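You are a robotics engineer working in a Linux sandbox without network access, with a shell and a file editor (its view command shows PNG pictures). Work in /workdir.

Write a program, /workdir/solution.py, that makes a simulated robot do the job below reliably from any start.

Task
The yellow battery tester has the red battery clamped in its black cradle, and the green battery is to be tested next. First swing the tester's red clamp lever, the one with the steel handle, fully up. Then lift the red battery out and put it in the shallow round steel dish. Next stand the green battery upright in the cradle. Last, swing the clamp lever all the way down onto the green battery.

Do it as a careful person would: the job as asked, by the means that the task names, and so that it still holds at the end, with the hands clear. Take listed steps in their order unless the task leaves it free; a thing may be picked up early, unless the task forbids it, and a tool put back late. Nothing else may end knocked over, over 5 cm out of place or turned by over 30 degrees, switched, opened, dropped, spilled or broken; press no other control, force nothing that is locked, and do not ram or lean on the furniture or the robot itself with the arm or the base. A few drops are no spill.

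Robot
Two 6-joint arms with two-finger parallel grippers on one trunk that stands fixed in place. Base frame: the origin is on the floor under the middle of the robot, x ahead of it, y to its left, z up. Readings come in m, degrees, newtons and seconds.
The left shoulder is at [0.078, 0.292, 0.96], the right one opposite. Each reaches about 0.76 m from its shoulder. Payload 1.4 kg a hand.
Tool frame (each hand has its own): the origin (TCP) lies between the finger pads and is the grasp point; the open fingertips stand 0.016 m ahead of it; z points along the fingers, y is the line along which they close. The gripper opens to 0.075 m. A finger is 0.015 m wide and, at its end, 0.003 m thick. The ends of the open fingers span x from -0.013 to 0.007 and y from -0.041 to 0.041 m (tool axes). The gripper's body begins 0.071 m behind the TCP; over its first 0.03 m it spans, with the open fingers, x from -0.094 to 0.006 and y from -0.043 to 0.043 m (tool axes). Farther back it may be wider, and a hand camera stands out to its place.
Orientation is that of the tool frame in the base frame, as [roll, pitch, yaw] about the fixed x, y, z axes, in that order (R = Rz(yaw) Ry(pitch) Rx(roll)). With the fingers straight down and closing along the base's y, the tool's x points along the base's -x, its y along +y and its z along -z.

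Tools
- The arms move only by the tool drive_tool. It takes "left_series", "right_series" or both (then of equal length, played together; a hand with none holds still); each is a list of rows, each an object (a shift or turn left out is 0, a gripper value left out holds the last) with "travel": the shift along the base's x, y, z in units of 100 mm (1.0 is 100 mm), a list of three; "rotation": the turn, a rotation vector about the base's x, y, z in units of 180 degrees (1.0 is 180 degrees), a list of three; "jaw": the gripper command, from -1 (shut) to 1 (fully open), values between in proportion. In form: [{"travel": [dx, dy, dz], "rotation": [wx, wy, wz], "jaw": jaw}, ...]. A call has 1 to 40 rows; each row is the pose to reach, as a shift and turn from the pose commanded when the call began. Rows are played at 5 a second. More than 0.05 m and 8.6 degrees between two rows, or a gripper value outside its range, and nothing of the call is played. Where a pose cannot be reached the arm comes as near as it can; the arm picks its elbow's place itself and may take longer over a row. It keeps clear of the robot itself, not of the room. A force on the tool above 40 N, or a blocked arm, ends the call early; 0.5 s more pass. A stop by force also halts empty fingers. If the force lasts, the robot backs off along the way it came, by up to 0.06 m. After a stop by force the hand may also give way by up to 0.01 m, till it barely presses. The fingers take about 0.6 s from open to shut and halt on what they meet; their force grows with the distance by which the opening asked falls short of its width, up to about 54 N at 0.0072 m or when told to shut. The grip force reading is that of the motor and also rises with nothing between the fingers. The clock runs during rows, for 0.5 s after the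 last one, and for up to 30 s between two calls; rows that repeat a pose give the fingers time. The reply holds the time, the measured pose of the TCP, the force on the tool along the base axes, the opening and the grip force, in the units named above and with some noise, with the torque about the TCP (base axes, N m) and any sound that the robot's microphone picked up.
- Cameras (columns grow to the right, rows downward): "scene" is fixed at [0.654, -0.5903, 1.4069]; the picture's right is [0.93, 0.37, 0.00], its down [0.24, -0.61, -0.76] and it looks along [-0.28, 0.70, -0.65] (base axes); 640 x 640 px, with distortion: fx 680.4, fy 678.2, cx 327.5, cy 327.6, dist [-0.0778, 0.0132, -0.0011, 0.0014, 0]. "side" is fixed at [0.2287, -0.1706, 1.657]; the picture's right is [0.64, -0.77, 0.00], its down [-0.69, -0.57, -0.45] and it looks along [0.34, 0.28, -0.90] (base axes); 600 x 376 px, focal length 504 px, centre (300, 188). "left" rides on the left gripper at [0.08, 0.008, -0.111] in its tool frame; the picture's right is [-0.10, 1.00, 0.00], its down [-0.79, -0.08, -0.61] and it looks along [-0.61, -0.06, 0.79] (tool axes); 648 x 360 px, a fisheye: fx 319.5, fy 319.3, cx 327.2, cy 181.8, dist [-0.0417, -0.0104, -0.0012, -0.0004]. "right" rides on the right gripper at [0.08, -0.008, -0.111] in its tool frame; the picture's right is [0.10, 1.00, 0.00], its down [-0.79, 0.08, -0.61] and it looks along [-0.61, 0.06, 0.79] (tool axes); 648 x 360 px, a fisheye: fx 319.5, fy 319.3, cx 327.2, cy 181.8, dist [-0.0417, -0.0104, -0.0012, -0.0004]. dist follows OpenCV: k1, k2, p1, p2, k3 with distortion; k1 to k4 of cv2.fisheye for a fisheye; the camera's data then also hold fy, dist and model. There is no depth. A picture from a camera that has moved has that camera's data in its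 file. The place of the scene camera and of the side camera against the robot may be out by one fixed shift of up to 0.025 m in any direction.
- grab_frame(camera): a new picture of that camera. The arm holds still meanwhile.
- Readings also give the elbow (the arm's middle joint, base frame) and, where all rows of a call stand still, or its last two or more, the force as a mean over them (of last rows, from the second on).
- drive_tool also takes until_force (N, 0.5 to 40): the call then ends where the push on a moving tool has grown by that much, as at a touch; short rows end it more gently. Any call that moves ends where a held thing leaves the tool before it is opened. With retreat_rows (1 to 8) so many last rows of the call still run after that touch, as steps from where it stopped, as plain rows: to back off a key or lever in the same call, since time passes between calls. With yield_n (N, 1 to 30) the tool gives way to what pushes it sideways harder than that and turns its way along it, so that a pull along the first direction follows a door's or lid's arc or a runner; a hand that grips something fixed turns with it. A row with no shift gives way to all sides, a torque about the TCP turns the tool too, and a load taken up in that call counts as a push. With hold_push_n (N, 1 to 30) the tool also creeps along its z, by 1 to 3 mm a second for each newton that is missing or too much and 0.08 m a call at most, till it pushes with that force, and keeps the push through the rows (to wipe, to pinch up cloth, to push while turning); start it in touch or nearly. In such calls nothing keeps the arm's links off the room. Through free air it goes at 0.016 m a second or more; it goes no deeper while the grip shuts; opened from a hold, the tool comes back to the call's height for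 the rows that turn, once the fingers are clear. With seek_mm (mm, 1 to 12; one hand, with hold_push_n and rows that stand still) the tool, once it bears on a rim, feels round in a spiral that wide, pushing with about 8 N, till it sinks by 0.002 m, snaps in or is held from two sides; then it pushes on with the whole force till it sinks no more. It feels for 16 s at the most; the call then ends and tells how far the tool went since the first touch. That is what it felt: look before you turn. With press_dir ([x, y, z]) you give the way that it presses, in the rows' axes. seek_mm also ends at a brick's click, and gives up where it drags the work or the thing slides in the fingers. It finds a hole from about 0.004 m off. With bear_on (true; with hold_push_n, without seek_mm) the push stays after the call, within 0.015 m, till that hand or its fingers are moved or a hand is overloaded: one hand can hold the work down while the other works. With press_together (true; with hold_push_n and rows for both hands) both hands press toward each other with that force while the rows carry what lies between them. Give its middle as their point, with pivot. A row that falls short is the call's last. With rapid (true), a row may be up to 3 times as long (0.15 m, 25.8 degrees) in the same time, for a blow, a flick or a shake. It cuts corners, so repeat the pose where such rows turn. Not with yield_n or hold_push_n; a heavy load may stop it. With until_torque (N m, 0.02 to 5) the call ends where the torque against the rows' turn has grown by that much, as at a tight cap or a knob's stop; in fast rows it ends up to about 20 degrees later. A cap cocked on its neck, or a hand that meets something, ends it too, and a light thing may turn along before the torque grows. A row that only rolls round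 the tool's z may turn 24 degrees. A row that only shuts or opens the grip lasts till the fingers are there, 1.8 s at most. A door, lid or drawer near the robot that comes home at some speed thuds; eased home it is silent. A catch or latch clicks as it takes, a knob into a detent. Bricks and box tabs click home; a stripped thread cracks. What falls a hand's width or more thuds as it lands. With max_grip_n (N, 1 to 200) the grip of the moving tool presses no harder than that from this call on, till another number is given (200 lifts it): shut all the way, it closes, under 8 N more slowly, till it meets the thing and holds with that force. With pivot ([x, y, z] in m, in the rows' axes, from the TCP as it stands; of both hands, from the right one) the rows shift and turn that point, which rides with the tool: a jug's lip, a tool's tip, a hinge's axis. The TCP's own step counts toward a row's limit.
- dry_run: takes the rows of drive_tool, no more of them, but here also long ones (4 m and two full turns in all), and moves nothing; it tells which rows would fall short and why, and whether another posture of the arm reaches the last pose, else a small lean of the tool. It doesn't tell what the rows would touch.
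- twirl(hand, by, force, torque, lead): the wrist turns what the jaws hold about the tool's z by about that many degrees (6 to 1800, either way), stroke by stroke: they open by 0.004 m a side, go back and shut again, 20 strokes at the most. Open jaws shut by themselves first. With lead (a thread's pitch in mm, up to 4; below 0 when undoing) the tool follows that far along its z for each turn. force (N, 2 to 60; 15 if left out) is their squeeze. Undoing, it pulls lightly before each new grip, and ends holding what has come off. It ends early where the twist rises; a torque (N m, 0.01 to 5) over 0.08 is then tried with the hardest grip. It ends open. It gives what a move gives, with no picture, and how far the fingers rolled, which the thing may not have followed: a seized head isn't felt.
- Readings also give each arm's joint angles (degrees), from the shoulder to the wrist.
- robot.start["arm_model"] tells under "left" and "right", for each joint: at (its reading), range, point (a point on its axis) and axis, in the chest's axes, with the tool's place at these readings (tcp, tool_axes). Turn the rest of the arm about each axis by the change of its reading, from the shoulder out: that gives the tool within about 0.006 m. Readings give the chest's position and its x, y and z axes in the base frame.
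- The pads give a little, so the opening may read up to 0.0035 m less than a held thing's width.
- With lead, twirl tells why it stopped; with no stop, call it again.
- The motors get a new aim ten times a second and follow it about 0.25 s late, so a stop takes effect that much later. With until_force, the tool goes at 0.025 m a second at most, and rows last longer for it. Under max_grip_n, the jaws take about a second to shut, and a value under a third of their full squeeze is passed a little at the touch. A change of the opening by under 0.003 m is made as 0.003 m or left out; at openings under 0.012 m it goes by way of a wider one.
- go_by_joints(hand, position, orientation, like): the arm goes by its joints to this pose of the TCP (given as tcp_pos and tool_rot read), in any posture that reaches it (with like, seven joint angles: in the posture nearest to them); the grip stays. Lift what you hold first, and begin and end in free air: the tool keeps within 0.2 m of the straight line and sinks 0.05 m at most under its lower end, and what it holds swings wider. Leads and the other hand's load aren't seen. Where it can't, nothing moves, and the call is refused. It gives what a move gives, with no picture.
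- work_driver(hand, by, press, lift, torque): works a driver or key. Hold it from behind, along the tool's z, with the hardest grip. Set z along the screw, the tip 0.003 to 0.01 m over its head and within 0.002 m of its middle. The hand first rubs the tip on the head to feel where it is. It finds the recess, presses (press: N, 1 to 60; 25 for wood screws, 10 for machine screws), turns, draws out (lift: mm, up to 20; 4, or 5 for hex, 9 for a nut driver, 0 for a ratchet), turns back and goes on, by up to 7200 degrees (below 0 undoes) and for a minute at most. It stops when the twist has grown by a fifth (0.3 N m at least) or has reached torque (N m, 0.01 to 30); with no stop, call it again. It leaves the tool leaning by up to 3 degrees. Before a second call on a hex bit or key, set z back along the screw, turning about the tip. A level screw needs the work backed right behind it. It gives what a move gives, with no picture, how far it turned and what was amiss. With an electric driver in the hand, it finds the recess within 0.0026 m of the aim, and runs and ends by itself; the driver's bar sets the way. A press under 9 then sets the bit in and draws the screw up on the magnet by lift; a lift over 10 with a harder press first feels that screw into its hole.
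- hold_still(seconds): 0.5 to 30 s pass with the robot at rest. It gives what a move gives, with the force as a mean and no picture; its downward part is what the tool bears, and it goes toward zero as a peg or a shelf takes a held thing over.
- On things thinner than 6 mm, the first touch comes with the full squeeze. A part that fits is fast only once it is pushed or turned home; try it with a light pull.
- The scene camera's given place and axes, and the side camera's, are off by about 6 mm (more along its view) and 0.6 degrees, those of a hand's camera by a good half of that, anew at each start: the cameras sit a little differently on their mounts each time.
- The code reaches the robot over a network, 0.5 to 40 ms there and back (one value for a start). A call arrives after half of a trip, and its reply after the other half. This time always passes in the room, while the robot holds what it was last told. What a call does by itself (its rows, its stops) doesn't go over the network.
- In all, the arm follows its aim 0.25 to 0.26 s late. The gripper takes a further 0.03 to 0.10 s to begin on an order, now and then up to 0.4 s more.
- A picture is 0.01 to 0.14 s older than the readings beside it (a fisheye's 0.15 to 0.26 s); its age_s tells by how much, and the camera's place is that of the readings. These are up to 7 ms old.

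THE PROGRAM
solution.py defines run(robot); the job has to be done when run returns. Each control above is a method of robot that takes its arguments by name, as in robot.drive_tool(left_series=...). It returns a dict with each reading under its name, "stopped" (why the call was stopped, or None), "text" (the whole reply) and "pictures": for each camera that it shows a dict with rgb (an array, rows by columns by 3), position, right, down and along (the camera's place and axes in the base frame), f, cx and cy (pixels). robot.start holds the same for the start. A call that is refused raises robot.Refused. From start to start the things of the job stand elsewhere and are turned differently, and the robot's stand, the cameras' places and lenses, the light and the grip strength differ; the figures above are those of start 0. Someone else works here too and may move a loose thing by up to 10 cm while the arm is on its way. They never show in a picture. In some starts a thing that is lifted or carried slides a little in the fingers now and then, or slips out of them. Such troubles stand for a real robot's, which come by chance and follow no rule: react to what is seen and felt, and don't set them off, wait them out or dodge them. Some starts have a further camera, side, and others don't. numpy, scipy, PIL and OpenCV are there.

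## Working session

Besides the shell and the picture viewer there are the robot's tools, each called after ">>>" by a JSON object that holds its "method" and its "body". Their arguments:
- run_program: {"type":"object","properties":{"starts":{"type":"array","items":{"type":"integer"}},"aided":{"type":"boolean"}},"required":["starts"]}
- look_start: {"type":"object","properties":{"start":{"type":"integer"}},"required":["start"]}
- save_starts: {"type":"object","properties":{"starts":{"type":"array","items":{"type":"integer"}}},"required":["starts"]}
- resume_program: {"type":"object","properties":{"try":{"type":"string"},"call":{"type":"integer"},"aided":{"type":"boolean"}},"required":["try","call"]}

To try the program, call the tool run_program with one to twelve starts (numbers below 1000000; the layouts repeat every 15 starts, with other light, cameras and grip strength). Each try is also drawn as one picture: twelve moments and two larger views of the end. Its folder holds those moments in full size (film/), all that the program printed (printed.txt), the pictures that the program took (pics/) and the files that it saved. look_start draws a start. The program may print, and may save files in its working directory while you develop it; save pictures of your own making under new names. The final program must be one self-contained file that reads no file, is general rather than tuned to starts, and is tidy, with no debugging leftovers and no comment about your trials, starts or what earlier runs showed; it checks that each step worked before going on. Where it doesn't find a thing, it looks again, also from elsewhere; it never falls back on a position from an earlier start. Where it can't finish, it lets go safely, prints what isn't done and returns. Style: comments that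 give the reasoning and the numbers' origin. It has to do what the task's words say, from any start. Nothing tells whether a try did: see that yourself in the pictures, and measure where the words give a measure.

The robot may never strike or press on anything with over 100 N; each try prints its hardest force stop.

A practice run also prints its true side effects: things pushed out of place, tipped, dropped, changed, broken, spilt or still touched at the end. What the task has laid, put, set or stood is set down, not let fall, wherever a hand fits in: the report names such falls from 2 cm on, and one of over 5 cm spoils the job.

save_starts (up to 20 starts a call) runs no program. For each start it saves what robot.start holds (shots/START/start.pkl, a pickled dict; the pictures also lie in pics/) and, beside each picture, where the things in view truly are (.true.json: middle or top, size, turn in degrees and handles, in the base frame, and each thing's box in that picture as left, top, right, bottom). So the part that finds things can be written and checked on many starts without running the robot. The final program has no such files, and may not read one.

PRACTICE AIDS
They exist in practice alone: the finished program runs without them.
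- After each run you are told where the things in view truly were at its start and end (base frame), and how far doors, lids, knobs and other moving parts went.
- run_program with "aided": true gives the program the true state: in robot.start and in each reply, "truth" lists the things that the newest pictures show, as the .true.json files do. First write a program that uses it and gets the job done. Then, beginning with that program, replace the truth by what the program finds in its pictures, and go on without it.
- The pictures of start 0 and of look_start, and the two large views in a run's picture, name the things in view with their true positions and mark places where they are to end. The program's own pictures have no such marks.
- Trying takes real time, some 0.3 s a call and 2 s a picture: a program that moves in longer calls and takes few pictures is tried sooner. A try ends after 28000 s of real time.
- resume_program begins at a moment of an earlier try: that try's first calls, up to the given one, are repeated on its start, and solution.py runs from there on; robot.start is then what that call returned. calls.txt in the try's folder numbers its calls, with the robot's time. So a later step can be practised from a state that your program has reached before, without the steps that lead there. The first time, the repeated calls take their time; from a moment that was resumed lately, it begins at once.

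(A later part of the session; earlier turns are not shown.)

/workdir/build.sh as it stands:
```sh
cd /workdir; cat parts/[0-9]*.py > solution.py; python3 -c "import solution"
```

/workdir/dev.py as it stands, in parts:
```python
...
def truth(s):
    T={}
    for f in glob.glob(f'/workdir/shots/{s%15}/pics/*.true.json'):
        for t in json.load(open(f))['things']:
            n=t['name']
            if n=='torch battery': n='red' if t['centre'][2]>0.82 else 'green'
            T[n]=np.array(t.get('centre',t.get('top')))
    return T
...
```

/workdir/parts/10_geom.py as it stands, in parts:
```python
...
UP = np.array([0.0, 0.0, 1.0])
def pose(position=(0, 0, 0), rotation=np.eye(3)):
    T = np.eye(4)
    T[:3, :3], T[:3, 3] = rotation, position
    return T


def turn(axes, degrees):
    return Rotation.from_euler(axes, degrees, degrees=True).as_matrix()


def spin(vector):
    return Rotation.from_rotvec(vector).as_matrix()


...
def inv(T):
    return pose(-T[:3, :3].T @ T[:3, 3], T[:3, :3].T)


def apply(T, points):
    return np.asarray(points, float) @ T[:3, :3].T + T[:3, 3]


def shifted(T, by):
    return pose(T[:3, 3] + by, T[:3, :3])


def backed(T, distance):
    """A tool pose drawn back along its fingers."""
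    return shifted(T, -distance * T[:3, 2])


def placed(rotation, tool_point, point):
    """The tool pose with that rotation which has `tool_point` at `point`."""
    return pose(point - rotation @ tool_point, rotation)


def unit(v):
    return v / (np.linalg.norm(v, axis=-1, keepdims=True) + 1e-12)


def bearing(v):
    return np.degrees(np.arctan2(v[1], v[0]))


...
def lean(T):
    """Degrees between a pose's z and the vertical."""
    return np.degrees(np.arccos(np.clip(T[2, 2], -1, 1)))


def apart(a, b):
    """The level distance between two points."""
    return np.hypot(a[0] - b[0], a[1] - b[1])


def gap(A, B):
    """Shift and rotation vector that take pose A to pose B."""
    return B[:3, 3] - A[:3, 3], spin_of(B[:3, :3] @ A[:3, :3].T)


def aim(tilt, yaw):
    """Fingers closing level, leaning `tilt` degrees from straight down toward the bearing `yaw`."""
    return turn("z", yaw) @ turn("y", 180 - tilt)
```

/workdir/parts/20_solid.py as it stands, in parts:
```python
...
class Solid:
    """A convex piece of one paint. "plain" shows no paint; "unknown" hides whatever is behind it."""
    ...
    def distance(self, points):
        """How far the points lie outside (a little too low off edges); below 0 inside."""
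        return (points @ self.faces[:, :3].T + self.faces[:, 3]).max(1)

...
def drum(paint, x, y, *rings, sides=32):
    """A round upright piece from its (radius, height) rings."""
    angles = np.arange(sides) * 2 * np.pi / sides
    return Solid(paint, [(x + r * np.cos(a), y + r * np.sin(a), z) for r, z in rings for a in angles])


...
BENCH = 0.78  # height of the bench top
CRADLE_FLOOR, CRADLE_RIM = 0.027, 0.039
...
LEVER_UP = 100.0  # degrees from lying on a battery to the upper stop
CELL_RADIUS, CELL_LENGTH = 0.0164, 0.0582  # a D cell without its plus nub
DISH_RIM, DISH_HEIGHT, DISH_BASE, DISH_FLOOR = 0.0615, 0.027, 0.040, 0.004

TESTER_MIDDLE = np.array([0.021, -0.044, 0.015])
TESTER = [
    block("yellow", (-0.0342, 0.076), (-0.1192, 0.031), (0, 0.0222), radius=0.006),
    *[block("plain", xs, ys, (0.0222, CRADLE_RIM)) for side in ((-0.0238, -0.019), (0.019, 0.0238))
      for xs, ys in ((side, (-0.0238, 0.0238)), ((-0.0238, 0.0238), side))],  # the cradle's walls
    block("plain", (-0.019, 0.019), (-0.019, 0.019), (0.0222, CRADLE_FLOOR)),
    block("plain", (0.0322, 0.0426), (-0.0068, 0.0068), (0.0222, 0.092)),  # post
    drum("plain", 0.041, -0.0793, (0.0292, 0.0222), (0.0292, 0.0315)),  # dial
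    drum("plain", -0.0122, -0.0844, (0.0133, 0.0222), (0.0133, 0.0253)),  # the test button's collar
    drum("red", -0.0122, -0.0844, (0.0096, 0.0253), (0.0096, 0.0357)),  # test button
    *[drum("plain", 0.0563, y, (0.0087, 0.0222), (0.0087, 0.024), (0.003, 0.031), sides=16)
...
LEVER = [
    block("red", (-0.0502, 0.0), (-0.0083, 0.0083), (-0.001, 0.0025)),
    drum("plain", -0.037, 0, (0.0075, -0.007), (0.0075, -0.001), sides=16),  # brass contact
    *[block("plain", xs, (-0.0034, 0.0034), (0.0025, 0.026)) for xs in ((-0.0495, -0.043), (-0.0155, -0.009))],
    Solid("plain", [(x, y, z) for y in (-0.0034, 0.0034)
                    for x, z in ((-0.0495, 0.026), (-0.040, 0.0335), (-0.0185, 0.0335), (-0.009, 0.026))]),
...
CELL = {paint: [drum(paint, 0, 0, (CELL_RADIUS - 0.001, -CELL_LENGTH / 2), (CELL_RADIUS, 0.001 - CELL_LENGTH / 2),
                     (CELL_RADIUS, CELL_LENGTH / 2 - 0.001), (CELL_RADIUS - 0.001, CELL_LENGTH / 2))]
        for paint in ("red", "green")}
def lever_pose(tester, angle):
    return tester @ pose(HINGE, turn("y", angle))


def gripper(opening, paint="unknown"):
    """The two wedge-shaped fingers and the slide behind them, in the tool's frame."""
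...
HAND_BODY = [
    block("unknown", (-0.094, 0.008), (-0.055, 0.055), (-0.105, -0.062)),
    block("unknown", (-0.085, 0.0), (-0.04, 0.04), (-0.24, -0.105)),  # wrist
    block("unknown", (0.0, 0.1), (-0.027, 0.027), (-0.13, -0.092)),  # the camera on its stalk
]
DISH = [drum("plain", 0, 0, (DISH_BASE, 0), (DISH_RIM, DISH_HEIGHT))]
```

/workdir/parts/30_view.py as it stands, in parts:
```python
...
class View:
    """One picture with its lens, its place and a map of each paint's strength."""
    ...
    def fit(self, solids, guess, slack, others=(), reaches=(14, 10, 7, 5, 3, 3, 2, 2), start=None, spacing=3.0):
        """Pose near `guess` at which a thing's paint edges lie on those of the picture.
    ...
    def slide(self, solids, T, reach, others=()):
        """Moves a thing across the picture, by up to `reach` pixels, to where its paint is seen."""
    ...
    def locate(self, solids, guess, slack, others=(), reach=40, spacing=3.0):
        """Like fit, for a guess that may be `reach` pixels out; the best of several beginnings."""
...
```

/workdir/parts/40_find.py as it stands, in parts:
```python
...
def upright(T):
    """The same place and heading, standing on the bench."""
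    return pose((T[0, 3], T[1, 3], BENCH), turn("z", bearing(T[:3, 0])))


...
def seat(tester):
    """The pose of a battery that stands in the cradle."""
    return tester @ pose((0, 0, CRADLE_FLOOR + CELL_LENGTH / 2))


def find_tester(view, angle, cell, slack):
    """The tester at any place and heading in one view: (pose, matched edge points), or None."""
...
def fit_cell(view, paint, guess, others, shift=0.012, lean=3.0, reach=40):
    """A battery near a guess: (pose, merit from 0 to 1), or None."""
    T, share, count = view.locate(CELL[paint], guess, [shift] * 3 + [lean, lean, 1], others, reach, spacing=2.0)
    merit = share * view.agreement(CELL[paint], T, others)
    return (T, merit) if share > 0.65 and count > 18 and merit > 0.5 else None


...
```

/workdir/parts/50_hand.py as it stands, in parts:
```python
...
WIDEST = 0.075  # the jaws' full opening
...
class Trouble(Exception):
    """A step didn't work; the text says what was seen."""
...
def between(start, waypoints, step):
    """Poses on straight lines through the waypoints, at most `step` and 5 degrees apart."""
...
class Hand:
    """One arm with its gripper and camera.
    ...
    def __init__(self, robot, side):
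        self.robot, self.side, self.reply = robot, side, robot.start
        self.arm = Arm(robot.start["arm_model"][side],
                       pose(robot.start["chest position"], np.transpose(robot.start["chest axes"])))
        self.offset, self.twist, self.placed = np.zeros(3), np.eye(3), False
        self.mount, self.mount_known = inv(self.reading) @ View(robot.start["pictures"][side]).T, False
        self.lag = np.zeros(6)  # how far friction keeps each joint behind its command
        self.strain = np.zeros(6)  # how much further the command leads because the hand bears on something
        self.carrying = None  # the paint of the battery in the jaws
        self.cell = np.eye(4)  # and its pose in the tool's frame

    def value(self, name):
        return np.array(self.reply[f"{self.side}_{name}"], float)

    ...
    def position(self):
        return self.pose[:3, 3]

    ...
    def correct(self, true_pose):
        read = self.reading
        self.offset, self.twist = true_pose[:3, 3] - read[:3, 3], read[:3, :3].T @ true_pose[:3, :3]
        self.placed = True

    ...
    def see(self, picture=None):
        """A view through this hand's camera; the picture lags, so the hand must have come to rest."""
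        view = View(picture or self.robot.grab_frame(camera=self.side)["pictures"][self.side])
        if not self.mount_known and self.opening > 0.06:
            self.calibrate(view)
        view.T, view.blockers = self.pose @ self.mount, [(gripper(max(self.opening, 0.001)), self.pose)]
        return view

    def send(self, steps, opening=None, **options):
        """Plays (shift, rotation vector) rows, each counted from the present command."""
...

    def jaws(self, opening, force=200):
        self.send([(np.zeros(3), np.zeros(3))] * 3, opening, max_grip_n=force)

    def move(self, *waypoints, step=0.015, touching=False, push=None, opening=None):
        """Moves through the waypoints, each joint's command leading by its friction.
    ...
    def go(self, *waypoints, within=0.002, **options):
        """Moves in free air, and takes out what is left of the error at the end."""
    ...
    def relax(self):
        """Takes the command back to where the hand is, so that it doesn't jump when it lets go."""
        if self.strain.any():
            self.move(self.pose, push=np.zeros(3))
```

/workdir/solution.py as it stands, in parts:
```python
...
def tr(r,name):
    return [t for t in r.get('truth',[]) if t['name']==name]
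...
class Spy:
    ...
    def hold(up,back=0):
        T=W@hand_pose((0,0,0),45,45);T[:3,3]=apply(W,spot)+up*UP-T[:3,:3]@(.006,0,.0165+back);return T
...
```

```bash
cd /workdir; python3 - <<'E'
p='/workdir/parts/10_geom.py';s=open(p).read()
s=s.replace("def placed(rotation, tool_point, point):","def with_point(rotation, tool_point, point):")
open(p,'w').write(s)
p='/workdir/parts/50_hand.py';s=open(p).read()
s=s.replace("self.offset, self.twist, self.placed = np.zeros(3), np.eye(3), False","self.offset, self.twist, self.located = np.zeros(3), np.eye(3), False").replace("self.placed = True","self.located = True")
s=s.replace('''        self.carrying = None  # the paint''','''        self.gripping = False
        self.carrying = None  # the paint''')
s=s.replace('''    def jaws(self, opening, force=200):
        self.send([(np.zeros(3), np.zeros(3))] * 3, opening, max_grip_n=force)
''','''    def grip(self, force=200):
        """Shuts the jaws with no more than that force; returns the width of what they hold."""
        self.gripping = True
        self.send([(np.zeros(3), np.zeros(3))] * 3, 0.0, max_grip_n=force)
        return self.opening

    def release(self):
        """Takes the strain off, and opens the jaws by 13 mm a side."""
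        self.relax()
        self.gripping, self.carrying = False, None
        self.send([(np.zeros(3), np.zeros(3))] * 3, self.opening + 0.026, max_grip_n=200)
''')
open(p,'w').write(s)
E
cat > parts/60_bench.py <<'E'


# ---------------------------------------------------------------- what is known about the bench


class Bench:
    """Where the things are, in a frame that the first sight of the tester fixes."""

    def __init__(self, hands):
        self.hands = hands
        self.tester = None
        self.angle = 0.0  # of the lever
        self.cells = {"red": None, "green": None}
        self.dish = None

    def cell(self, paint):
        holder = next((hand for hand in self.hands if hand.carrying == paint), None)
        return holder.pose @ holder.cell if holder else self.cells[paint]

    def loose(self, paint):
        return self.cells[paint] is not None and all(hand.carrying != paint for hand in self.hands)

    def seated(self, paint):
        """Whether that battery stands in the cradle; on its rim it would be 12 mm higher."""
        if not self.loose(paint):
            return False
        T, home = self.cells[paint], seat(self.tester)
        return apart(T[:3, 3], home[:3, 3]) < 0.01 and abs(T[2, 3] - home[2, 3]) < 0.007 and lean(T) < 10

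    def in_dish(self, paint):
        return (self.loose(paint) and self.dish is not None
                and apart(self.cells[paint][:3, 3], self.dish) < DISH_BASE - 0.005)

    def move_tester(self, T):
        for paint in self.cells:
            if self.seated(paint):
                self.cells[paint] = T @ inv(self.tester) @ self.cells[paint]
        self.tester = T

    def things(self, but=None):
        """The painted things as (solids, pose) pairs."""
        things = {"tester": (TESTER, self.tester), "lever": (LEVER, lever_pose(self.tester, self.angle))}
        things.update({paint: (CELL[paint], self.cell(paint)) for paint in self.cells})
        return [thing for name, thing in things.items() if name != but and thing[1] is not None]

    def obstacles(self, but=None):
        """Points all over the known things that aren't in a hand."""
        things = [(TESTER, self.tester), (LEVER, lever_pose(self.tester, self.angle))] * (self.tester is not None)
        things += [(CELL[paint], self.cells[paint]) for paint in self.cells if paint != but and self.loose(paint)]
        points = [apply(T, solid.cloud) for solids, T in things for solid in solids]
        if self.dish is not None:
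            points.append(DISH_WALL + self.dish)
        return np.vstack(points + [np.full((1, 3), 9.0)])


def clearance(solids, poses, obstacles, floor=BENCH):
    """The least room between solids at these poses and the obstacles or the bench."""
    least = np.inf
    for T in poses:
        points = apply(inv(T), obstacles)
        points = points[np.linalg.norm(points, axis=1) < 0.26]
        for solid in solids:
            least = min(least, apply(T, solid.corners)[:, 2].min() - floor, solid.distance(points).min(initial=np.inf))
    return least


def hand_solids(opening):
    return gripper(opening)[1:] + HAND_BODY


def rest_pose(cell, place, yaw, standing):
    """The tool's pose, heading `yaw`, at which a battery held at `cell` stands or lies on `place`."""
    axis = cell[:3, 2]
    tilt = np.degrees(np.arctan2(-axis[0], -axis[2]))
    R = aim(tilt if standing else tilt % 180 - 90, yaw)
    axis = R @ axis
    R = spin(np.cross(axis, UP if standing else unit(axis * (1, 1, 0)))) @ R
    return with_point(R, cell[:3, 3], place + UP * (CELL_LENGTH / 2 if standing else CELL_RADIUS))
E
python3 - <<'E'
p='/workdir/parts/20_solid.py';s=open(p).read()
s=s.replace('''DISH = [drum("plain", 0, 0, (DISH_BASE, 0), (DISH_RIM, DISH_HEIGHT))]
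''','''DISH_WALL = drum("plain", 0, 0, (DISH_RIM, DISH_HEIGHT), ((DISH_BASE + DISH_RIM) / 2, DISH_HEIGHT / 2), sides=48).corners
''')
open(p,'w').write(s)
E
cat > parts/70_job.py <<'E'


# ---------------------------------------------------------------- the job

# Each hand waits beside the bench's near edge, out of the other's way and of the cameras' sight.
HOME = {"left": pose((0.25, 0.42, 1.03), aim(15, 20)), "right": pose((0.25, -0.42, 1.03), aim(15, -20))}
# Places (x, |y|, z, tilt, yaw) from which a hand's camera overlooks the bench.
LOOKOUTS = [(0.36, 0.2, 1.02, 15, -15), (0.5, 0.3, 1.02, 15, -45), (0.27, 0.1, 1.05, -10, 0)]

FINGERTIP = np.array([0.006, 0.0, 0.0165])  # the shut fingers' lowest corner when they lean
HOLD_SPOT = np.array([0.005, -0.105, 0.0222])  # free yellow top, 27 mm from the test button's middle
# Pinches: a point of the lever, and the point between the pads that takes it.
HANDLE = np.array([[-0.044, 0.0, 0.022], [-0.003, 0.0, 0.003]])
PLATE = np.array([[-0.043, 0.0, 0.001], [-0.002, 0.0, 0.007]])
LEVER_FREE = 14.0  # from here up the catch has let go, and fingers at the plate clear the battery
LEVER_SHUT = 1.2  # lying on a battery's nub


class Job:
    def __init__(self, robot):
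        self.robot = robot
        self.hands = self.left, self.right = Hand(robot, "left"), Hand(robot, "right")
        self.bench = Bench(self.hands)
        self.cameras = {name: None for name in ("scene", "side") if name in robot.start["pictures"]}
        self.first_pictures = dict(robot.start["pictures"])
        for hand in self.hands:
            hand.see(robot.start["pictures"][hand.side])

    # ------------------------------------------------------------ looking

    def fixed_view(self, name):
        view = View(self.first_pictures.pop(name, None) or self.robot.grab_frame(camera=name)["pictures"][name])
        view.name = name
        view.blockers = [(gripper(hand.opening) + HAND_BODY, hand.pose) for hand in self.hands]
        if self.cameras[name] is not None:
            view.T = self.cameras[name]
        return view

    def hand_view(self, hand):
        view = hand.see()
        view.name = hand.side
        view.blockers += [(gripper(other.opening) + HAND_BODY, other.pose) for other in self.hands if other is not hand]
        return view

    def sight(self, hand, needed=True):
        """Corrects a hand's pose by where its camera sees the tester; returns the corrected view."""
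        bench, view = self.bench, self.hand_view(hand)
        slack = [0.01] * 3 + [3] * 3 if hand.located else [0.025] * 3 + [4] * 3
        T, share, count = view.locate(TESTER, bench.tester, slack, bench.things("tester"), 40 if hand.located else 80)
        # A hand's error changes slowly; a bigger jump means that the tester has been moved.
        if share < 0.6 or count < 40 or apart(T[:3, 3], bench.tester[:3, 3]) > (0.025 if hand.located else 0.06):
            if needed:
                raise Trouble(f"the {hand.side} camera doesn't see the tester where it was")
            return view
        fix = bench.tester @ inv(T)
        hand.correct(fix @ hand.pose)
        view.T, view.blockers[0] = fix @ view.T, (view.blockers[0][0], hand.pose)
        return view

    def all_views(self):
        """The fixed cameras first, then the hands' cameras from one lookout after another."""
        for name in self.cameras:
            yield self.fixed_view(name)
        for x, y, z, tilt, yaw in LOOKOUTS:
            for hand, side in ((self.left, 1), (self.right, -1)):
                if not hand.carrying:
                    self.travel(hand, pose((x, side * y, z), aim(tilt, side * yaw)), WIDEST)
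                    view = self.hand_view(hand) if self.bench.tester is None else self.sight(hand, needed=False)
                    self.park(hand)
                    yield view

    def survey(self):
        """Finds everything anew; later views are taken only while something is missing."""
        bench, taken, more = self.bench, [], self.all_views()

        def search(finder, *args):
            for view in taken:
                if finder(view, *args):
                    return True
            for view in more:
                taken.append(view)
                if finder(view, *args):
                    return True
            return False

        if not search(self.spot_tester):
            raise Trouble("the tester isn't to be seen")
        for name in self.cameras:
            if self.cameras[name] is None and name not in [view.name for view in taken]:
                taken.append(next(more))
        for view in taken:
            self.register(view)
        if not search(self.spot_lever):
            raise Trouble("the lever isn't to be seen")
        for paint in bench.cells:
            if all(hand.carrying != paint for hand in self.hands) and not search(self.spot_cell, paint):
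                bench.cells[paint] = None
        if not search(self.spot_dish):
            bench.dish = None

    def spot_tester(self, view):
        bench, found = self.bench, None
        registered = self.cameras.get(view.name) is not None
        slack = [0.03, 0.03, 0.001, 0.2, 0.2, 20] if registered else [0.03, 0.03, 0.02, 0.7, 0.7, 20]
        if view.fisheye:
            slack = [0.03, 0.03, 0.012, 3, 3, 20]
        if bench.tester is not None:
            if view.name in self.cameras and not registered:
                return False
            T, share, count = view.locate(TESTER, bench.tester, slack, bench.things("tester"), 20)
            found = (T, count) if share > 0.8 and count > 50 else None
        seated = "red" if bench.tester is None else next(filter(bench.seated, bench.cells), None)
        found = found or find_tester(view, bench.angle, seated, slack)
        if found:
            bench.move_tester(upright(found[0]))
            if not registered:
                view.T = bench.tester @ inv(found[0]) @ view.T
                if view.name in self.cameras:
                    self.cameras[view.name] = view.T
        return bool(found)

    def register(self, view):
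        """A fixed camera's stated place is out by up to 3 cm: the tester, once found, gives the true one."""
        bench = self.bench
        if view.name in self.cameras and self.cameras[view.name] is None:
            others = bench.things("tester") + [(CELL["red"], seat(bench.tester))] * (bench.cells["red"] is None)
            T, share, count = view.locate(TESTER, bench.tester, [0.03] * 3 + [0.7] * 3, others)
            if share > 0.7 and count > 40:
                view.T = self.cameras[view.name] = bench.tester @ inv(T) @ view.T

    def spot_lever(self, view):
        bench = self.bench
        others = bench.things("lever") + [(CELL["red"], seat(bench.tester))] * (bench.cells["red"] is None)
        angle = find_lever(view, bench.tester, others)
        if angle is not None:
            bench.angle = angle
        return angle is not None

    def spot_cell(self, view, paint):
        """Looks for a battery in the cradle, then where it was, then anywhere."""
        bench, others = self.bench, self.bench.things(paint)
        known = bench.cells[paint]
        found = fit_cell(view, paint, seat(bench.tester), others, 0.002, 1.0, 4)
        if found and apart(found[0][:3, 3], bench.tester[:3, 3]) > 0.007:
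            found = None
        if not found:
            candidates = find_cells(view, paint, others)
            if known is not None:
                candidates.append(fit_cell(view, paint, known, others, 0.004, 2.0, 6))
            found = max(filter(None, candidates), key=lambda fit: fit[1], default=None)
            if found:
                found = (grounded(view, found[0]), found[1])
        if found:
            bench.cells[paint] = found[0]
        return bool(found)

    def spot_dish(self, view):
        place, score = find_dish(view, self.bench.things())
        if score > 0.55:
            self.bench.dish = place
        return score > 0.55

    # ------------------------------------------------------------ getting about

    def travel(self, hand, target, opening=None):
        """Takes a hand to a pose by the shortest of a few ways that clears the known things."""
        bench, start = self.bench, hand.pose
        solids = hand_solids(max(hand.opening, opening or 0))
        low = max(start[2, 3], target[2, 3])
        # Over longer ways an empty hand stays above the tallest tools about, which aren't modelled.
        heights = [low, BENCH + 0.13, BENCH + 0.2] if hand.carrying or apart(start[:3, 3], target[:3, 3]) < 0.1 else []
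        ways = []
        for height in sorted({max(h, low) for h in heights + [BENCH + 0.18, BENCH + 0.24]}):
            up, over = (shifted(T, (height - T[2, 3]) * UP) for T in (start, target))
            ways.append([up, over, target])
            if hand.carrying:  # or round the tester's front
                half = spin(gap(start, target)[1] / 2) @ start[:3, :3]
                for via in apply(bench.tester, [(-0.07, -0.04, 0), (-0.1, -0.08, 0), (-0.07, 0.04, 0)]):
                    ways.append([up, pose((*via[:2], height), half), over, target])
        if hand.carrying:
            solids = solids + [Solid("plain", apply(hand.cell, CELL["red"][0].corners[::2]))]
        obstacles = bench.obstacles()
        room = min(0.012, clearance(solids, [start, target], obstacles) - 0.002)
        button = None if bench.tester is None else apply(bench.tester, BUTTON)
        options = []
        for way in ways:
            poses = between(start, way, 0.012)
            cost = 0.012 * len(poses) + 4 * way[0][2, 3]
            if hand.carrying and min(apart(T[:3, 3], button) for T in poses) < 0.04:
                cost += 0.3  # should it slip, it mustn't land on the button
            options.append((cost, way, poses))
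        for _, way, poses in sorted(options, key=lambda option: option[0]):
            spare = hand.spare([start] + poses)
            if spare[1:].min() > min(spare[0], 1) - 1 and clearance(solids, poses, obstacles) > room:
                return hand.go(*way, within=0.006, step=0.015 if hand.carrying else 0.03, opening=opening)
        raise Trouble(f"the {hand.side} hand finds no clear way")

    def park(self, hand):
        if np.linalg.norm(hand.position - HOME[hand.side][:3, 3]) > 0.04:
            self.travel(hand, HOME[hand.side])

    def withdraw(self):
        """Lets go of whatever isn't being carried and gets both hands clear of the things."""
        for hand in self.hands:
            if hand.gripping and not hand.carrying:
                hand.release()
            if hand.position[2] < BENCH + 0.16 and self.bench.tester is not None:
                near = clearance(hand_solids(hand.opening), [hand.pose], self.bench.obstacles()) < 0.015
                if hand.carrying:
                    hand.move(shifted(hand.pose, 0.03 * UP), push=np.zeros(3))
                elif near or hand.strain.any():
                    hand.move(shifted(backed(hand.pose, 0.035), 0.012 * UP), push=np.zeros(3))
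        for hand in self.hands:
            if not hand.carrying:
                self.park(hand)

    # ------------------------------------------------------------ the lever

    def on_lever(self, pinch, angle, tilt):
        tester = self.bench.tester
        return with_point(tester[:3, :3] @ aim(tilt, 0), pinch[1], apply(lever_pose(tester, angle), pinch[0]))

    def best_tilt(self, hand, tilts, poses):
        """The first of these tilts at which the arm reaches the poses with ease, else the best."""
        return max(tilts, key=lambda tilt: min(hand.spare(poses(tilt)).min(), 5))

    def hold_tester(self, force=13.0):
        """The tester is lighter than its catch is stiff, so the right hand's fingertips press it down."""
        hand, tester = self.right, self.bench.tester
        spot = apply(tester, HOLD_SPOT)

        def touch(tilt):
            return with_point(tester[:3, :3] @ aim(tilt, 45), FINGERTIP, spot)

        def lookout(tilt):
            return shifted(backed(touch(tilt), 0.05), 0.05 * UP)

        tilt = self.best_tilt(hand, (45, 50, 38, 54, 30), lambda tilt: [touch(tilt), lookout(tilt)])
        if not hand.located:
            self.travel(hand, shifted(backed(lookout(tilt), 0.03), 0.02 * UP), WIDEST)
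            self.sight(hand)
        self.travel(hand, lookout(tilt), WIDEST)
        self.sight(hand)
        hand.go(shifted(touch(tilt), 0.03 * UP), opening=0.0, within=0.004)
        self.sight(hand)
        hand.go(shifted(touch(tilt), 0.006 * UP), step=0.008)
        self.sight(hand)
        hand.move(shifted(touch(tilt), -0.002 * UP), step=0.004)
        hand.move(shifted(touch(tilt), min(hand.position[2] - touch(tilt)[2, 3], 0) * UP), push=-force * UP)
        if np.linalg.norm(apply(hand.pose, FINGERTIP) - spot) > 0.01:
            raise Trouble("the fingertips didn't stay on the tester")

    def face_lever(self):
        """Brings the left hand in front of the lever and measures the lever's angle from there."""
        hand, tester = self.left, self.bench.tester

        def lookout(tilt):
            return tester @ pose((-0.075, 0, 0.155), aim(tilt, 0))

        tilt = self.best_tilt(hand, (35, 42, 50, 25), lambda tilt: [lookout(tilt)])
        if not hand.located:
            self.travel(hand, shifted(backed(lookout(tilt), 0.03), 0.01 * UP), WIDEST)
            self.sight(hand)
        self.travel(hand, lookout(tilt), WIDEST)
        self.sight(hand)

    def pinch_lever(self, pinch, tilt, force, widths):
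        hand, target = self.left, self.on_lever(pinch, self.bench.angle, tilt)
        hand.go(backed(target, 0.035), within=0.004, opening=0.036)
        self.sight(hand, needed=False)
        hand.go(backed(target, 0.012), step=0.008)
        self.sight(hand, needed=False)
        hand.go(target, step=0.005, within=0.0015)
        if not widths[0] < hand.grip(force) < widths[1]:
            raise Trouble(f"the fingers shut to {hand.opening * 1000:.0f} mm, which isn't the lever's width")

    def leave_lever(self):
        hand = self.left
        hand.release()
        hand.move(backed(hand.pose, 0.035))
        self.face_lever()
        self.measure_lever()

    def measure_lever(self):
        """From the side if a camera sees it so; from the front, angles near the upright look alike."""
        for view in (lambda: self.fixed_view("scene"), lambda: self.hand_view(self.right), lambda: self.sight(self.left)):
            if self.spot_lever(view()):
                return
        raise Trouble("the lever isn't to be seen")

    def work_catch(self, way):
        """Holds the handle hard and turns it about the hinge, out of the catch (+1) or into it (-1).

        The joints are soft, so each step that the catch resists winds the arm up a little more.
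        """
        hand, bench = self.left, self.bench
        level = self.best_tilt(hand, (60, 54, 48), lambda tilt: [
            self.on_lever(HANDLE, angle, tilt - angle) for angle in (0, 25)])
        self.pinch_lever(HANDLE, level - bench.angle, 200, (0.003, 0.011))
        hinge = lever_pose(bench.tester, 0)
        start, begun = hand.pose, bench.angle
        for _ in range(8):
            angle = begun + np.degrees(gap(start, hand.pose)[1] @ hinge[:3, 1])
            if angle > LEVER_FREE + 2 if way > 0 else angle < LEVER_SHUT - 3:
                break
            hand.move(hinge @ pose(rotation=turn("y", angle - begun + 5 * way)) @ inv(hinge) @ start,
                      step=0.003, touching=True)
            bench.angle = max(angle + 5 * way, LEVER_SHUT)
        self.leave_lever()

    def swing(self, to):
        """Leads the plate round by its sides, in a grip so light that it pivots between the pads."""
        hand, bench = self.left, self.bench
        angles = np.linspace(bench.angle, to, int(abs(to - bench.angle) / 6) + 2)[1:]
        tilt = self.best_tilt(hand, (55, 60, 48), lambda tilt: [self.on_lever(PLATE, a, tilt) for a in angles])
        self.pinch_lever(PLATE, tilt, 4, (0.012, 0.022))
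        hand.go(*[self.on_lever(PLATE, angle, tilt) for angle in angles], step=0.006)
        bench.angle = min(to, LEVER_UP)
        self.leave_lever()

    def raise_lever(self):
        bench = self.bench
        self.face_lever()
        self.hold_tester()
        for _ in range(5):
            if bench.angle < LEVER_FREE - 4:
                self.work_catch(+1)
            elif bench.angle < LEVER_UP - 3:
                self.swing(LEVER_UP + 4)

    def lower_lever(self):
        bench = self.bench
        self.face_lever()
        self.hold_tester()
        for _ in range(5):
            if bench.angle > LEVER_FREE + 12:
                self.swing(LEVER_FREE + 2)
            elif bench.angle > LEVER_SHUT + 1.5:
                self.work_catch(-1)

    # ------------------------------------------------------------ the batteries

    def goal(self, paint):
        return self.bench.dish + DISH_FLOOR * UP if paint == "red" else apply(self.bench.tester, CRADLE_FLOOR * UP)

    def headings(self, hand, place):
        """Yaws for a hand at a place, the most natural first."""
        natural = bearing(place - hand.arm.points[0])
        return [natural + turned for turned in (0, 15, -15, 30, -30, 45, -45)]

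    def ease(self, hand, T, obstacles, opening, rise):
        """From 0 to 1: how freely a hand gets to a pose, both from behind and from above; below 0 it doesn't."""
        poses = [T, backed(T, 0.025), backed(T, 0.05), shifted(T, rise * UP)]
        spare = hand.spare(poses).min() / 8
        if spare < 0:
            return spare
        return min(spare, 1, (clearance(hand_solids(opening), poses, obstacles, BENCH - 0.008) - 0.003) / 0.009)

    def best_rest(self, hand, cell, place, standing, obstacles):
        """The easiest pose at which to set down a battery held so: (ease, pose)."""
        best = (-np.inf, None)
        for yaw in self.headings(hand, place):
            T = rest_pose(cell, place, yaw, standing)
            ease = self.ease(hand, T, obstacles, 0.06, 0.025)
            if ease > best[0] + 0.05:
                best = (ease, T)
            if ease > 0.95:
                break
        return best

    def choose_grip(self, paint):
        """The hand, tilt and yaw with which a standing battery is best taken and brought to its goal."""
        T, obstacles = self.bench.cells[paint], self.bench.obstacles(paint)
        best = (0.0, None)
        for tilt in (45, 50, 38, 54, 30, 20):
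            for hand in self.hands:
                held = inv(grip_pose(T, tilt, 0)) @ T
                there = self.best_rest(hand, held, self.goal(paint), True, obstacles)[0]
                for yaw in self.headings(hand, T[:3, 3]):
                    if there > best[0] + 0.05:
                        ease = min(there, self.ease(hand, grip_pose(T, tilt, yaw), obstacles, 0.065, 0.03))
                        if ease > best[0] + 0.05:
                            best = (ease, (hand, tilt, yaw))
        if best[1] is None:
            raise Trouble(f"no hand can bring the {paint} battery to its place")
        return best[1]

    def track_cell(self, hand, paint, shift):
        """Sees from close by where a loose battery is."""
        bench = self.bench
        view = self.sight(hand, needed=bench.seated(paint))
        found = fit_cell(view, paint, bench.cells[paint], bench.things(paint), shift)
        if not found or np.linalg.norm(gap(found[0], bench.cells[paint])[0]) > 3 * shift:
            raise Trouble(f"the {paint} battery isn't where it was")
        bench.cells[paint] = found[0]

    def check_grip(self, hand):
        """Sees how the battery sits in the jaws, since it may slide."""
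        paint, view = hand.carrying, self.sight(hand, needed=False)
        found = fit_cell(view, paint, hand.pose @ hand.cell, self.bench.things(paint), 0.005, 5.0)
        if found:
            hand.cell = inv(hand.pose) @ found[0]
        return view

    def pick(self, paint):
        bench = self.bench
        hand, tilt, yaw = self.choose_grip(paint)

        def target():
            return grip_pose(bench.cells[paint], tilt, yaw)

        self.travel(hand, shifted(backed(target(), 0.07), 0.0 * UP), WIDEST)
        self.track_cell(hand, paint, 0.012)
        hand.go(backed(target(), 0.035), within=0.003, opening=0.065)
        self.track_cell(hand, paint, 0.005)
        hand.go(target(), step=0.008)
        self.track_cell(hand, paint, 0.004)
        hand.go(target(), step=0.004, within=0.003)
        if not 1.6 * CELL_RADIUS < hand.grip() < 2.3 * CELL_RADIUS:
            raise Trouble(f"the fingers shut to {hand.opening * 1000:.0f} mm, which isn't a battery's width")
        hand.cell, hand.carrying = inv(hand.pose) @ bench.cells[paint], paint
        hand.cell[1, 3] = 0  # the jaws centre it
        hand.go(shifted(hand.pose, 0.026 * UP), step=0.005, within=0.004)
        self.check_grip(hand)
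        return hand

    def lower(self, hand, rest, beyond):
        """Lowers the battery in small steps till it is borne; returns how far above `rest` that was."""
        hand.move(shifted(rest, 0.005 * UP), step=0.004)
        stalled = 0
        while stalled < 2 and hand.position[2] > rest[2, 3] - beyond:
            height = hand.position[2]
            hand.move(shifted(rest, (height - 0.003 - rest[2, 3]) * UP), step=0.003, touching=True)
            stalled = stalled + 1 if height - hand.position[2] < 0.001 else 0
        return hand.position[2] - rest[2, 3]

    def let_stand(self, hand):
        paint = hand.carrying
        self.bench.cells[paint] = self.bench.cell(paint)
        hand.release()
        hand.move(backed(hand.pose, 0.05), step=0.01)

    def plan_rest(self, hand):
        ease, rest = self.best_rest(hand, hand.cell, self.goal(hand.carrying), True, self.bench.obstacles())
        if ease < 0:
            raise Trouble(f"the {hand.side} hand can't reach the {hand.carrying} battery's place")
        return rest

    def put_in_dish(self, hand):
        bench = self.bench
        rest = self.plan_rest(hand)
        self.travel(hand, shifted(rest, (DISH_HEIGHT + 0.012) * UP))
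        self.check_grip(hand)
        self.fixed_view("scene")
        rest = self.plan_rest(hand)
        hand.go(shifted(rest, 0.02 * UP), step=0.008, within=0.004)
        self.lower(hand, rest, 0.015)
        self.let_stand(hand)

    def put_in_cradle(self, hand):
        bench, hover = self.bench, CRADLE_RIM - CRADLE_FLOOR + 0.006
        rest = self.plan_rest(hand)
        yaw = bearing(rest[:3, 1]) - 90
        self.travel(hand, shifted(rest, (hover + 0.01) * UP))
        for _ in range(4):
            self.sight(hand)
            self.check_grip(hand)
            rest = rest_pose(hand.cell, self.goal("green"), yaw, True)
            foot = apply(bench.cell("green"), -CELL_LENGTH / 2 * UP)
            if apart(foot, self.goal("green")) < 0.001 and hand.position[2] < rest[2, 3] + hover + 0.004:
                break
            hand.go(shifted(rest, hover * UP), step=0.004, within=0.001)
        if self.lower(hand, rest, 0.008) > 0.007:
            raise Trouble("the green battery stopped on the cradle's rim")
        self.let_stand(hand)

    def bring(self, paint):
        bench = self.bench
        if bench.cell(paint) is None or (paint == "red" and bench.dish is None):
            raise Trouble(f"the {paint} battery or its place isn't to be seen")
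        hand = next((hand for hand in self.hands if hand.carrying == paint), None) or self.pick(paint)
        (self.put_in_dish if paint == "red" else self.put_in_cradle)(hand)

    # ------------------------------------------------------------ the whole

    def to_do(self):
        """The steps that the last survey shows to be left, in their order."""
        bench, steps = self.bench, []
        if not bench.seated("green") and bench.angle < LEVER_UP - 5:
            steps.append(("swing the lever up", self.raise_lever))
        if not bench.in_dish("red"):
            steps.append(("put the red battery in the dish", lambda: self.bring("red")))
        if not bench.seated("green"):
            steps.append(("stand the green battery in the cradle", lambda: self.bring("green")))
        if not bench.seated("green") or bench.angle > LEVER_SHUT + 2.5:
            steps.append(("swing the lever down", self.lower_lever))
        return steps

    def work(self):
        for _ in range(10):
            try:
                self.survey()
                steps = self.to_do()
                if not steps:
                    print("Done.")
                    return
                print("Step:", steps[0][0])
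                steps[0][1]()
            except (Trouble, self.robot.Refused) as trouble:
                print("Trouble:", trouble)
            try:
                self.withdraw()
            except (Trouble, self.robot.Refused) as trouble:
                print("Trouble:", trouble)


def grip_pose(cell, tilt, yaw):
    """A standing battery is held 13 mm above its middle: it hangs steady, and the fingertips clear the cradle."""
    return pose(cell[:3, 3] + 0.013 * UP, aim(tilt, yaw))


def grounded(view, T):
    """A battery seen from afar, moved along the line of sight till it rests on the bench."""
    sight = T[:3, 3] - view.T[:3, 3]
    height = BENCH + (CELL_LENGTH / 2 if abs(T[2, 2]) > 0.7 else CELL_RADIUS)
    return shifted(T, sight * np.clip((height - T[2, 3]) / min(sight[2], -1e-6), -0.05, 0.05))


def run(robot):
    Job(robot).work()
E
python3 - <<'E'
p='/workdir/parts/20_solid.py';s=open(p).read()
s=s.replace("TESTER_MIDDLE = np.array([0.021, -0.044, 0.015])\n","TESTER_MIDDLE = np.array([0.021, -0.044, 0.015])\nBUTTON = np.array([-0.0122, -0.0844, 0.0357])\n")
s=s.replace('drum("plain", -0.0122, -0.0844, (0.0133','drum("plain", *BUTTON[:2], (0.0133').replace('drum("red", -0.0122, -0.0844, (0.0096, 0.0253), (0.0096, 0.0357)),  # test button','drum("red", *BUTTON[:2], (0.0096, 0.0253), (0.0096, BUTTON[2])),')
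open(p,'w').write(s)
E
cat > parts/95_dev.py <<'E'


# ---- DEV ONLY
import pickle, time, traceback
np.set_printoptions(suppress=True, precision=1, linewidth=200)
LOG = []
def log(*a):
    LOG.append(' '.join(str(x) for x in a))
class Spy:
    def __init__(s, r): s.r = r; s.start = r.start; s.Refused = r.Refused; s.n = 0; s.truth = {}; s.t = 0; s.keep(r.start); s.pics = []
    def keep(s, o):
        for t in o.get('truth', []) or []:
            s.truth[t['name'] + str(t.get('id', ''))] = t
        s.last = o.get('truth', []) or []
    def __getattr__(s, n):
        def f(**k):
            o = getattr(s.r, n)(**k); s.n += 1; s.keep(o); s.t = o.get('time', s.t)
            if n != 'grab_frame':
                for l in o['text'].split('\n'):
                    if l.strip() and not l.startswith(('left_', 'right_', 'chest', 'time', 'left joints', 'right joints')): log('      !', l[:160])
            return o
        return f
def tstr(r):
    out = ''
    for t in r.last:
        if t['name'] == 'battery tester contact arm': out += ' LEV %s' % t.get('now')
        if t['name'] == 'battery tester': out += ' TES %s tilt %s' % (t['centre'], t.get('tilt'))
        if t['name'] == 'torch battery': out += ' BAT %s t%s' % (t['centre'], t.get('tilt'))
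    return out
def mm(v): return (1000 * np.asarray(v)).round(1)
def wrapm(cls, name, after=None, before=None):
    f = getattr(cls, name)
    def g(self, *a, **k):
        if before: before(self, *a, **k)
        r = f(self, *a, **k)
        if after: after(self, r, *a, **k)
        return r
    setattr(cls, name, g)
JOB = [None]
def rel(p):
    t = JOB[0].bench.tester
    return mm(apply(inv(t), p)) if t is not None else mm(p)
def a_move(h, r, *w, **k):
    d, rot = gap(h.pose, w[-1])
    log('   %d t%.0f %s move' % (h.robot.n, h.robot.t, h.side[0]), rel(h.position), 'err', mm(-d), np.degrees(-rot).round(1), 'F', h.value('ft_force').round(), 'My %.2f' % h.value('ft_torque')[1], 'op %.1f' % (1000 * h.opening), 'str', np.degrees(h.strain).round(1) if h.strain.any() else '')
wrapm(Hand, 'move', a_move)
wrapm(Hand, 'grip', lambda h, r, *a: log('   %d grip %.1f F %s' % (h.robot.n, 1000 * r, h.value('grip_force'))))
_loc = View.locate
def loc(v, solids, guess, *a, **k):
    r = _loc(v, solids, guess, *a, **k)
    if VERB[0]:
        d, w = gap(guess, r[0])
        log('     %d %s loc %s' % (JOB[0].robot.n, getattr(v, 'name', ''), 'tester' if solids is TESTER else solids[0].paint), 'sh %.2f n %d' % r[1:], 'd', mm(d), np.degrees(w).round(1), tstr(JOB[0].robot) if solids is TESTER else '')
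    VIEWS.append((JOB[0].robot.n, getattr(v, 'name', ''), v.T.copy(), 'tester' if solids is TESTER else solids[0].paint, r[0], guess))
    return r
VERB = [True]; VIEWS = []
View.locate = loc
_fc = find_cells
def find_cells(view, paint, others):
    VERB[0] = False; r = _fc(view, paint, others); VERB[0] = True
    log('     find_cells', view.name, paint, [(rel(T[:3, 3]), round(T[2, 2], 2), round(m, 2)) for T, m in r]); return r
_fd = find_dish
def find_dish(view, *a, **k):
    r = _fd(view, *a, **k); log('     %d dish' % JOB[0].robot.n, view.name, r[0] is not None and rel(r[0]), '%.2f' % r[1]); return r
_fl = find_lever
def find_lever(view, *a):
    r = _fl(view, *a); log('     %d lever' % JOB[0].robot.n, view.name, r and round(r, 1), tstr(JOB[0].robot)); return r
def a_survey(j, r):
    b = j.bench
    log('SURVEY %d tester' % j.robot.n, mm(b.tester[:3, 3]), '%.1f' % bearing(b.tester[:3, 0]), 'lev %.1f' % b.angle, {p: (None if b.cell(p) is None else (rel(b.cell(p)[:3, 3]), round(lean(b.cell(p))))) for p in b.cells}, 'dish', b.dish is not None and rel(b.dish), 'cpu %.0f' % time.process_time())
wrapm(Job, 'survey', a_survey)
for _n in ('hold_tester', 'face_lever', 'pinch_lever', 'leave_lever', 'work_catch', 'swing', 'pick', 'lower', 'let_stand', 'put_in_dish', 'put_in_cradle', 'withdraw'):
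    wrapm(Job, _n, before=lambda j, *a, _n=_n, **k: log(' >', _n, [x for x in a if isinstance(x, (int, float, str))]))
wrapm(Job, 'choose_grip', lambda j, r, *a: log(' grip chosen', r[0].side, r[1:]))
wrapm(Job, 'check_grip', lambda j, r, h: log('     held', mm(h.cell[:3, 3]), 'axis', h.cell[:3, 2].round(3).tolist(), 'foot', rel(apply(h.pose @ h.cell, -CELL_LENGTH / 2 * UP)), 'lean %.1f' % lean(h.pose @ h.cell)))
def a_meas(j, r):
    keep = j.bench.angle
    for v in (j.hand_view(j.right), j.hand_view(j.left)): j.spot_lever(v)
    j.bench.angle = keep
wrapm(Job, 'measure_lever', a_meas)
_print = print
def print(*a):
    log('##', *a); _print(JOB[0].robot.n, *a)
def run(robot):
    robot = Spy(robot); job = JOB[0] = Job.__new__(Job)
    try:
        job.__init__(robot); job.work()
    except Exception:
        log(traceback.format_exc()); _print(traceback.format_exc())
    open('log.txt', 'w').write('\n'.join(LOG) + '\n'); pickle.dump(VIEWS, open('views.pkl', 'wb'))
E
sh build.sh
cat > t_off.py <<'E'
# offline smoke test with an ideal arm and the start pictures only
from dev import *
import time
class Rb:
    Refused=KeyError
    def grab_frame(s,camera): return {'pictures':s.start['pictures']}
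for s in map(int,sys.argv[1:]):
    rb=Rb();rb.start=pickle.load(open(f'shots/{s}/start.pkl','rb'));t0=time.time()
    j=Job(rb);j.travel=lambda *a,**k:print('travel');j.survey();b=j.bench;tr=truth(s);c=tr['battery tester cradle']
    e=lambda p,q:(1000*((p-b.tester[:3,3])-(q-c+(0,0,.027)))).round()
    print(s,'lev %.1f'%b.angle,[None if b.cells[p] is None else e(b.cells[p][:3,3],tr[p]) for p in b.cells],b.dish is not None and e(b.dish,tr['steel parts dish'])[:2],b.seated('red'),[k for k,v in j.cameras.items() if v is not None],'%.1fs'%(time.time()-t0),end=' ')
    b.angle=100;t0=time.time();g=j.choose_grip('red');print(g[0].side,g[1],round(g[2]),end=' ');b.cells['red']=None;g=j.choose_grip('green');print(g[0].side,g[1],round(g[2]),'%.1fs'%(time.time()-t0),flush=True)
E
python3 t_off.py $(seq 0 14)
```

```text
0 lev 0.3 [array([-0.,  0., -1.]), array([ 1.,  1., -1.])] [ 0. -3.] True ['scene', 'side'] 3.1s left 45 -8 left 45 -13 1.0s
1 lev 0.9 [array([ 1., -0., -1.]), array([-1., -1., -1.])] [ 4. -3.] True ['scene', 'side'] 3.0s left 45 10 left 45 42 0.7s
2 lev 0.9 [array([-1.,  0., -0.]), array([-1.,  0., -1.])] [1. 0.] True ['scene', 'side'] 3.1s right 45 13 left 45 -25 1.0s
3 lev 1.8 [array([-0., -0., -1.]), array([-1.,  1., -1.])] [-1. -3.] True ['scene', 'side'] 4.1s right 38 1 right 50 40 1.1s
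4 lev 1.2 [array([ 1., -0., -1.]), array([ 0., -0., -1.])] [ 1. -3.] True ['scene', 'side'] 3.2s left 45 11 left 45 -1 0.7s
5 lev 1.0 [array([ 1., -0., -1.]), array([-0.,  1., -1.])] [2. 3.] True ['scene', 'side'] 3.8s left 45 -8 left 45 -17 0.8s
6 lev 0.9 [array([ 0., -0., -1.]), array([-0., -1., -1.])] [-2. -1.] True ['scene', 'side'] 3.3s left 45 -8 left 45 -28 1.1s
7 lev 0.9 [array([-0., -0., -1.]), array([ 0.,  0., -1.])] [ 2. -2.] True ['scene', 'side'] 3.4s right 45 7 left 50 -9 0.7s
8 lev 1.1 [array([ 1., -0., -1.]), array([-1.,  1., -1.])] [ 3. -3.] True ['scene', 'side'] 3.0s left 45 -10 left 45 -20 0.7s
9 lev 1.0 [array([-0., -0., -1.]), array([-1., -0., -1.])] [ 2. -4.] True ['scene', 'side'] 3.2s left 54 -2 left 45 -3 1.0s
10 lev 0.7 [array([ 1., -0., -1.]), array([ 1.,  1., -1.])] [-0. -1.] True ['scene', 'side'] 3.0s left 50 0 left 50 4 0.8s
11 lev 1.2 [array([-1.,  0., -1.]), array([ 1.,  1., -1.])] [-4. -1.] True ['scene', 'side'] 3.2s right 50 10 left 45 -14 0.8s
12 lev 0.6 [array([ 1., -0., -1.]), array([ 1.,  1., -1.])] [-1. -2.] True ['scene', 'side'] 2.7s left 45 -11 left 45 -9 0.8s
13 lev 0.7 [array([-0.,  0., -1.]), array([-0., -0., -1.])] [-2. -3.] True ['scene', 'side'] 3.0s left 45 12 left 45 -7 1.0s
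14 lev 1.2 [array([-0.,  0., -1.]), array([ 0., -1., -1.])] [-1. -0.] True ['scene', 'side'] 3.1s left 45 -9 left 45 -13 0.9s
```

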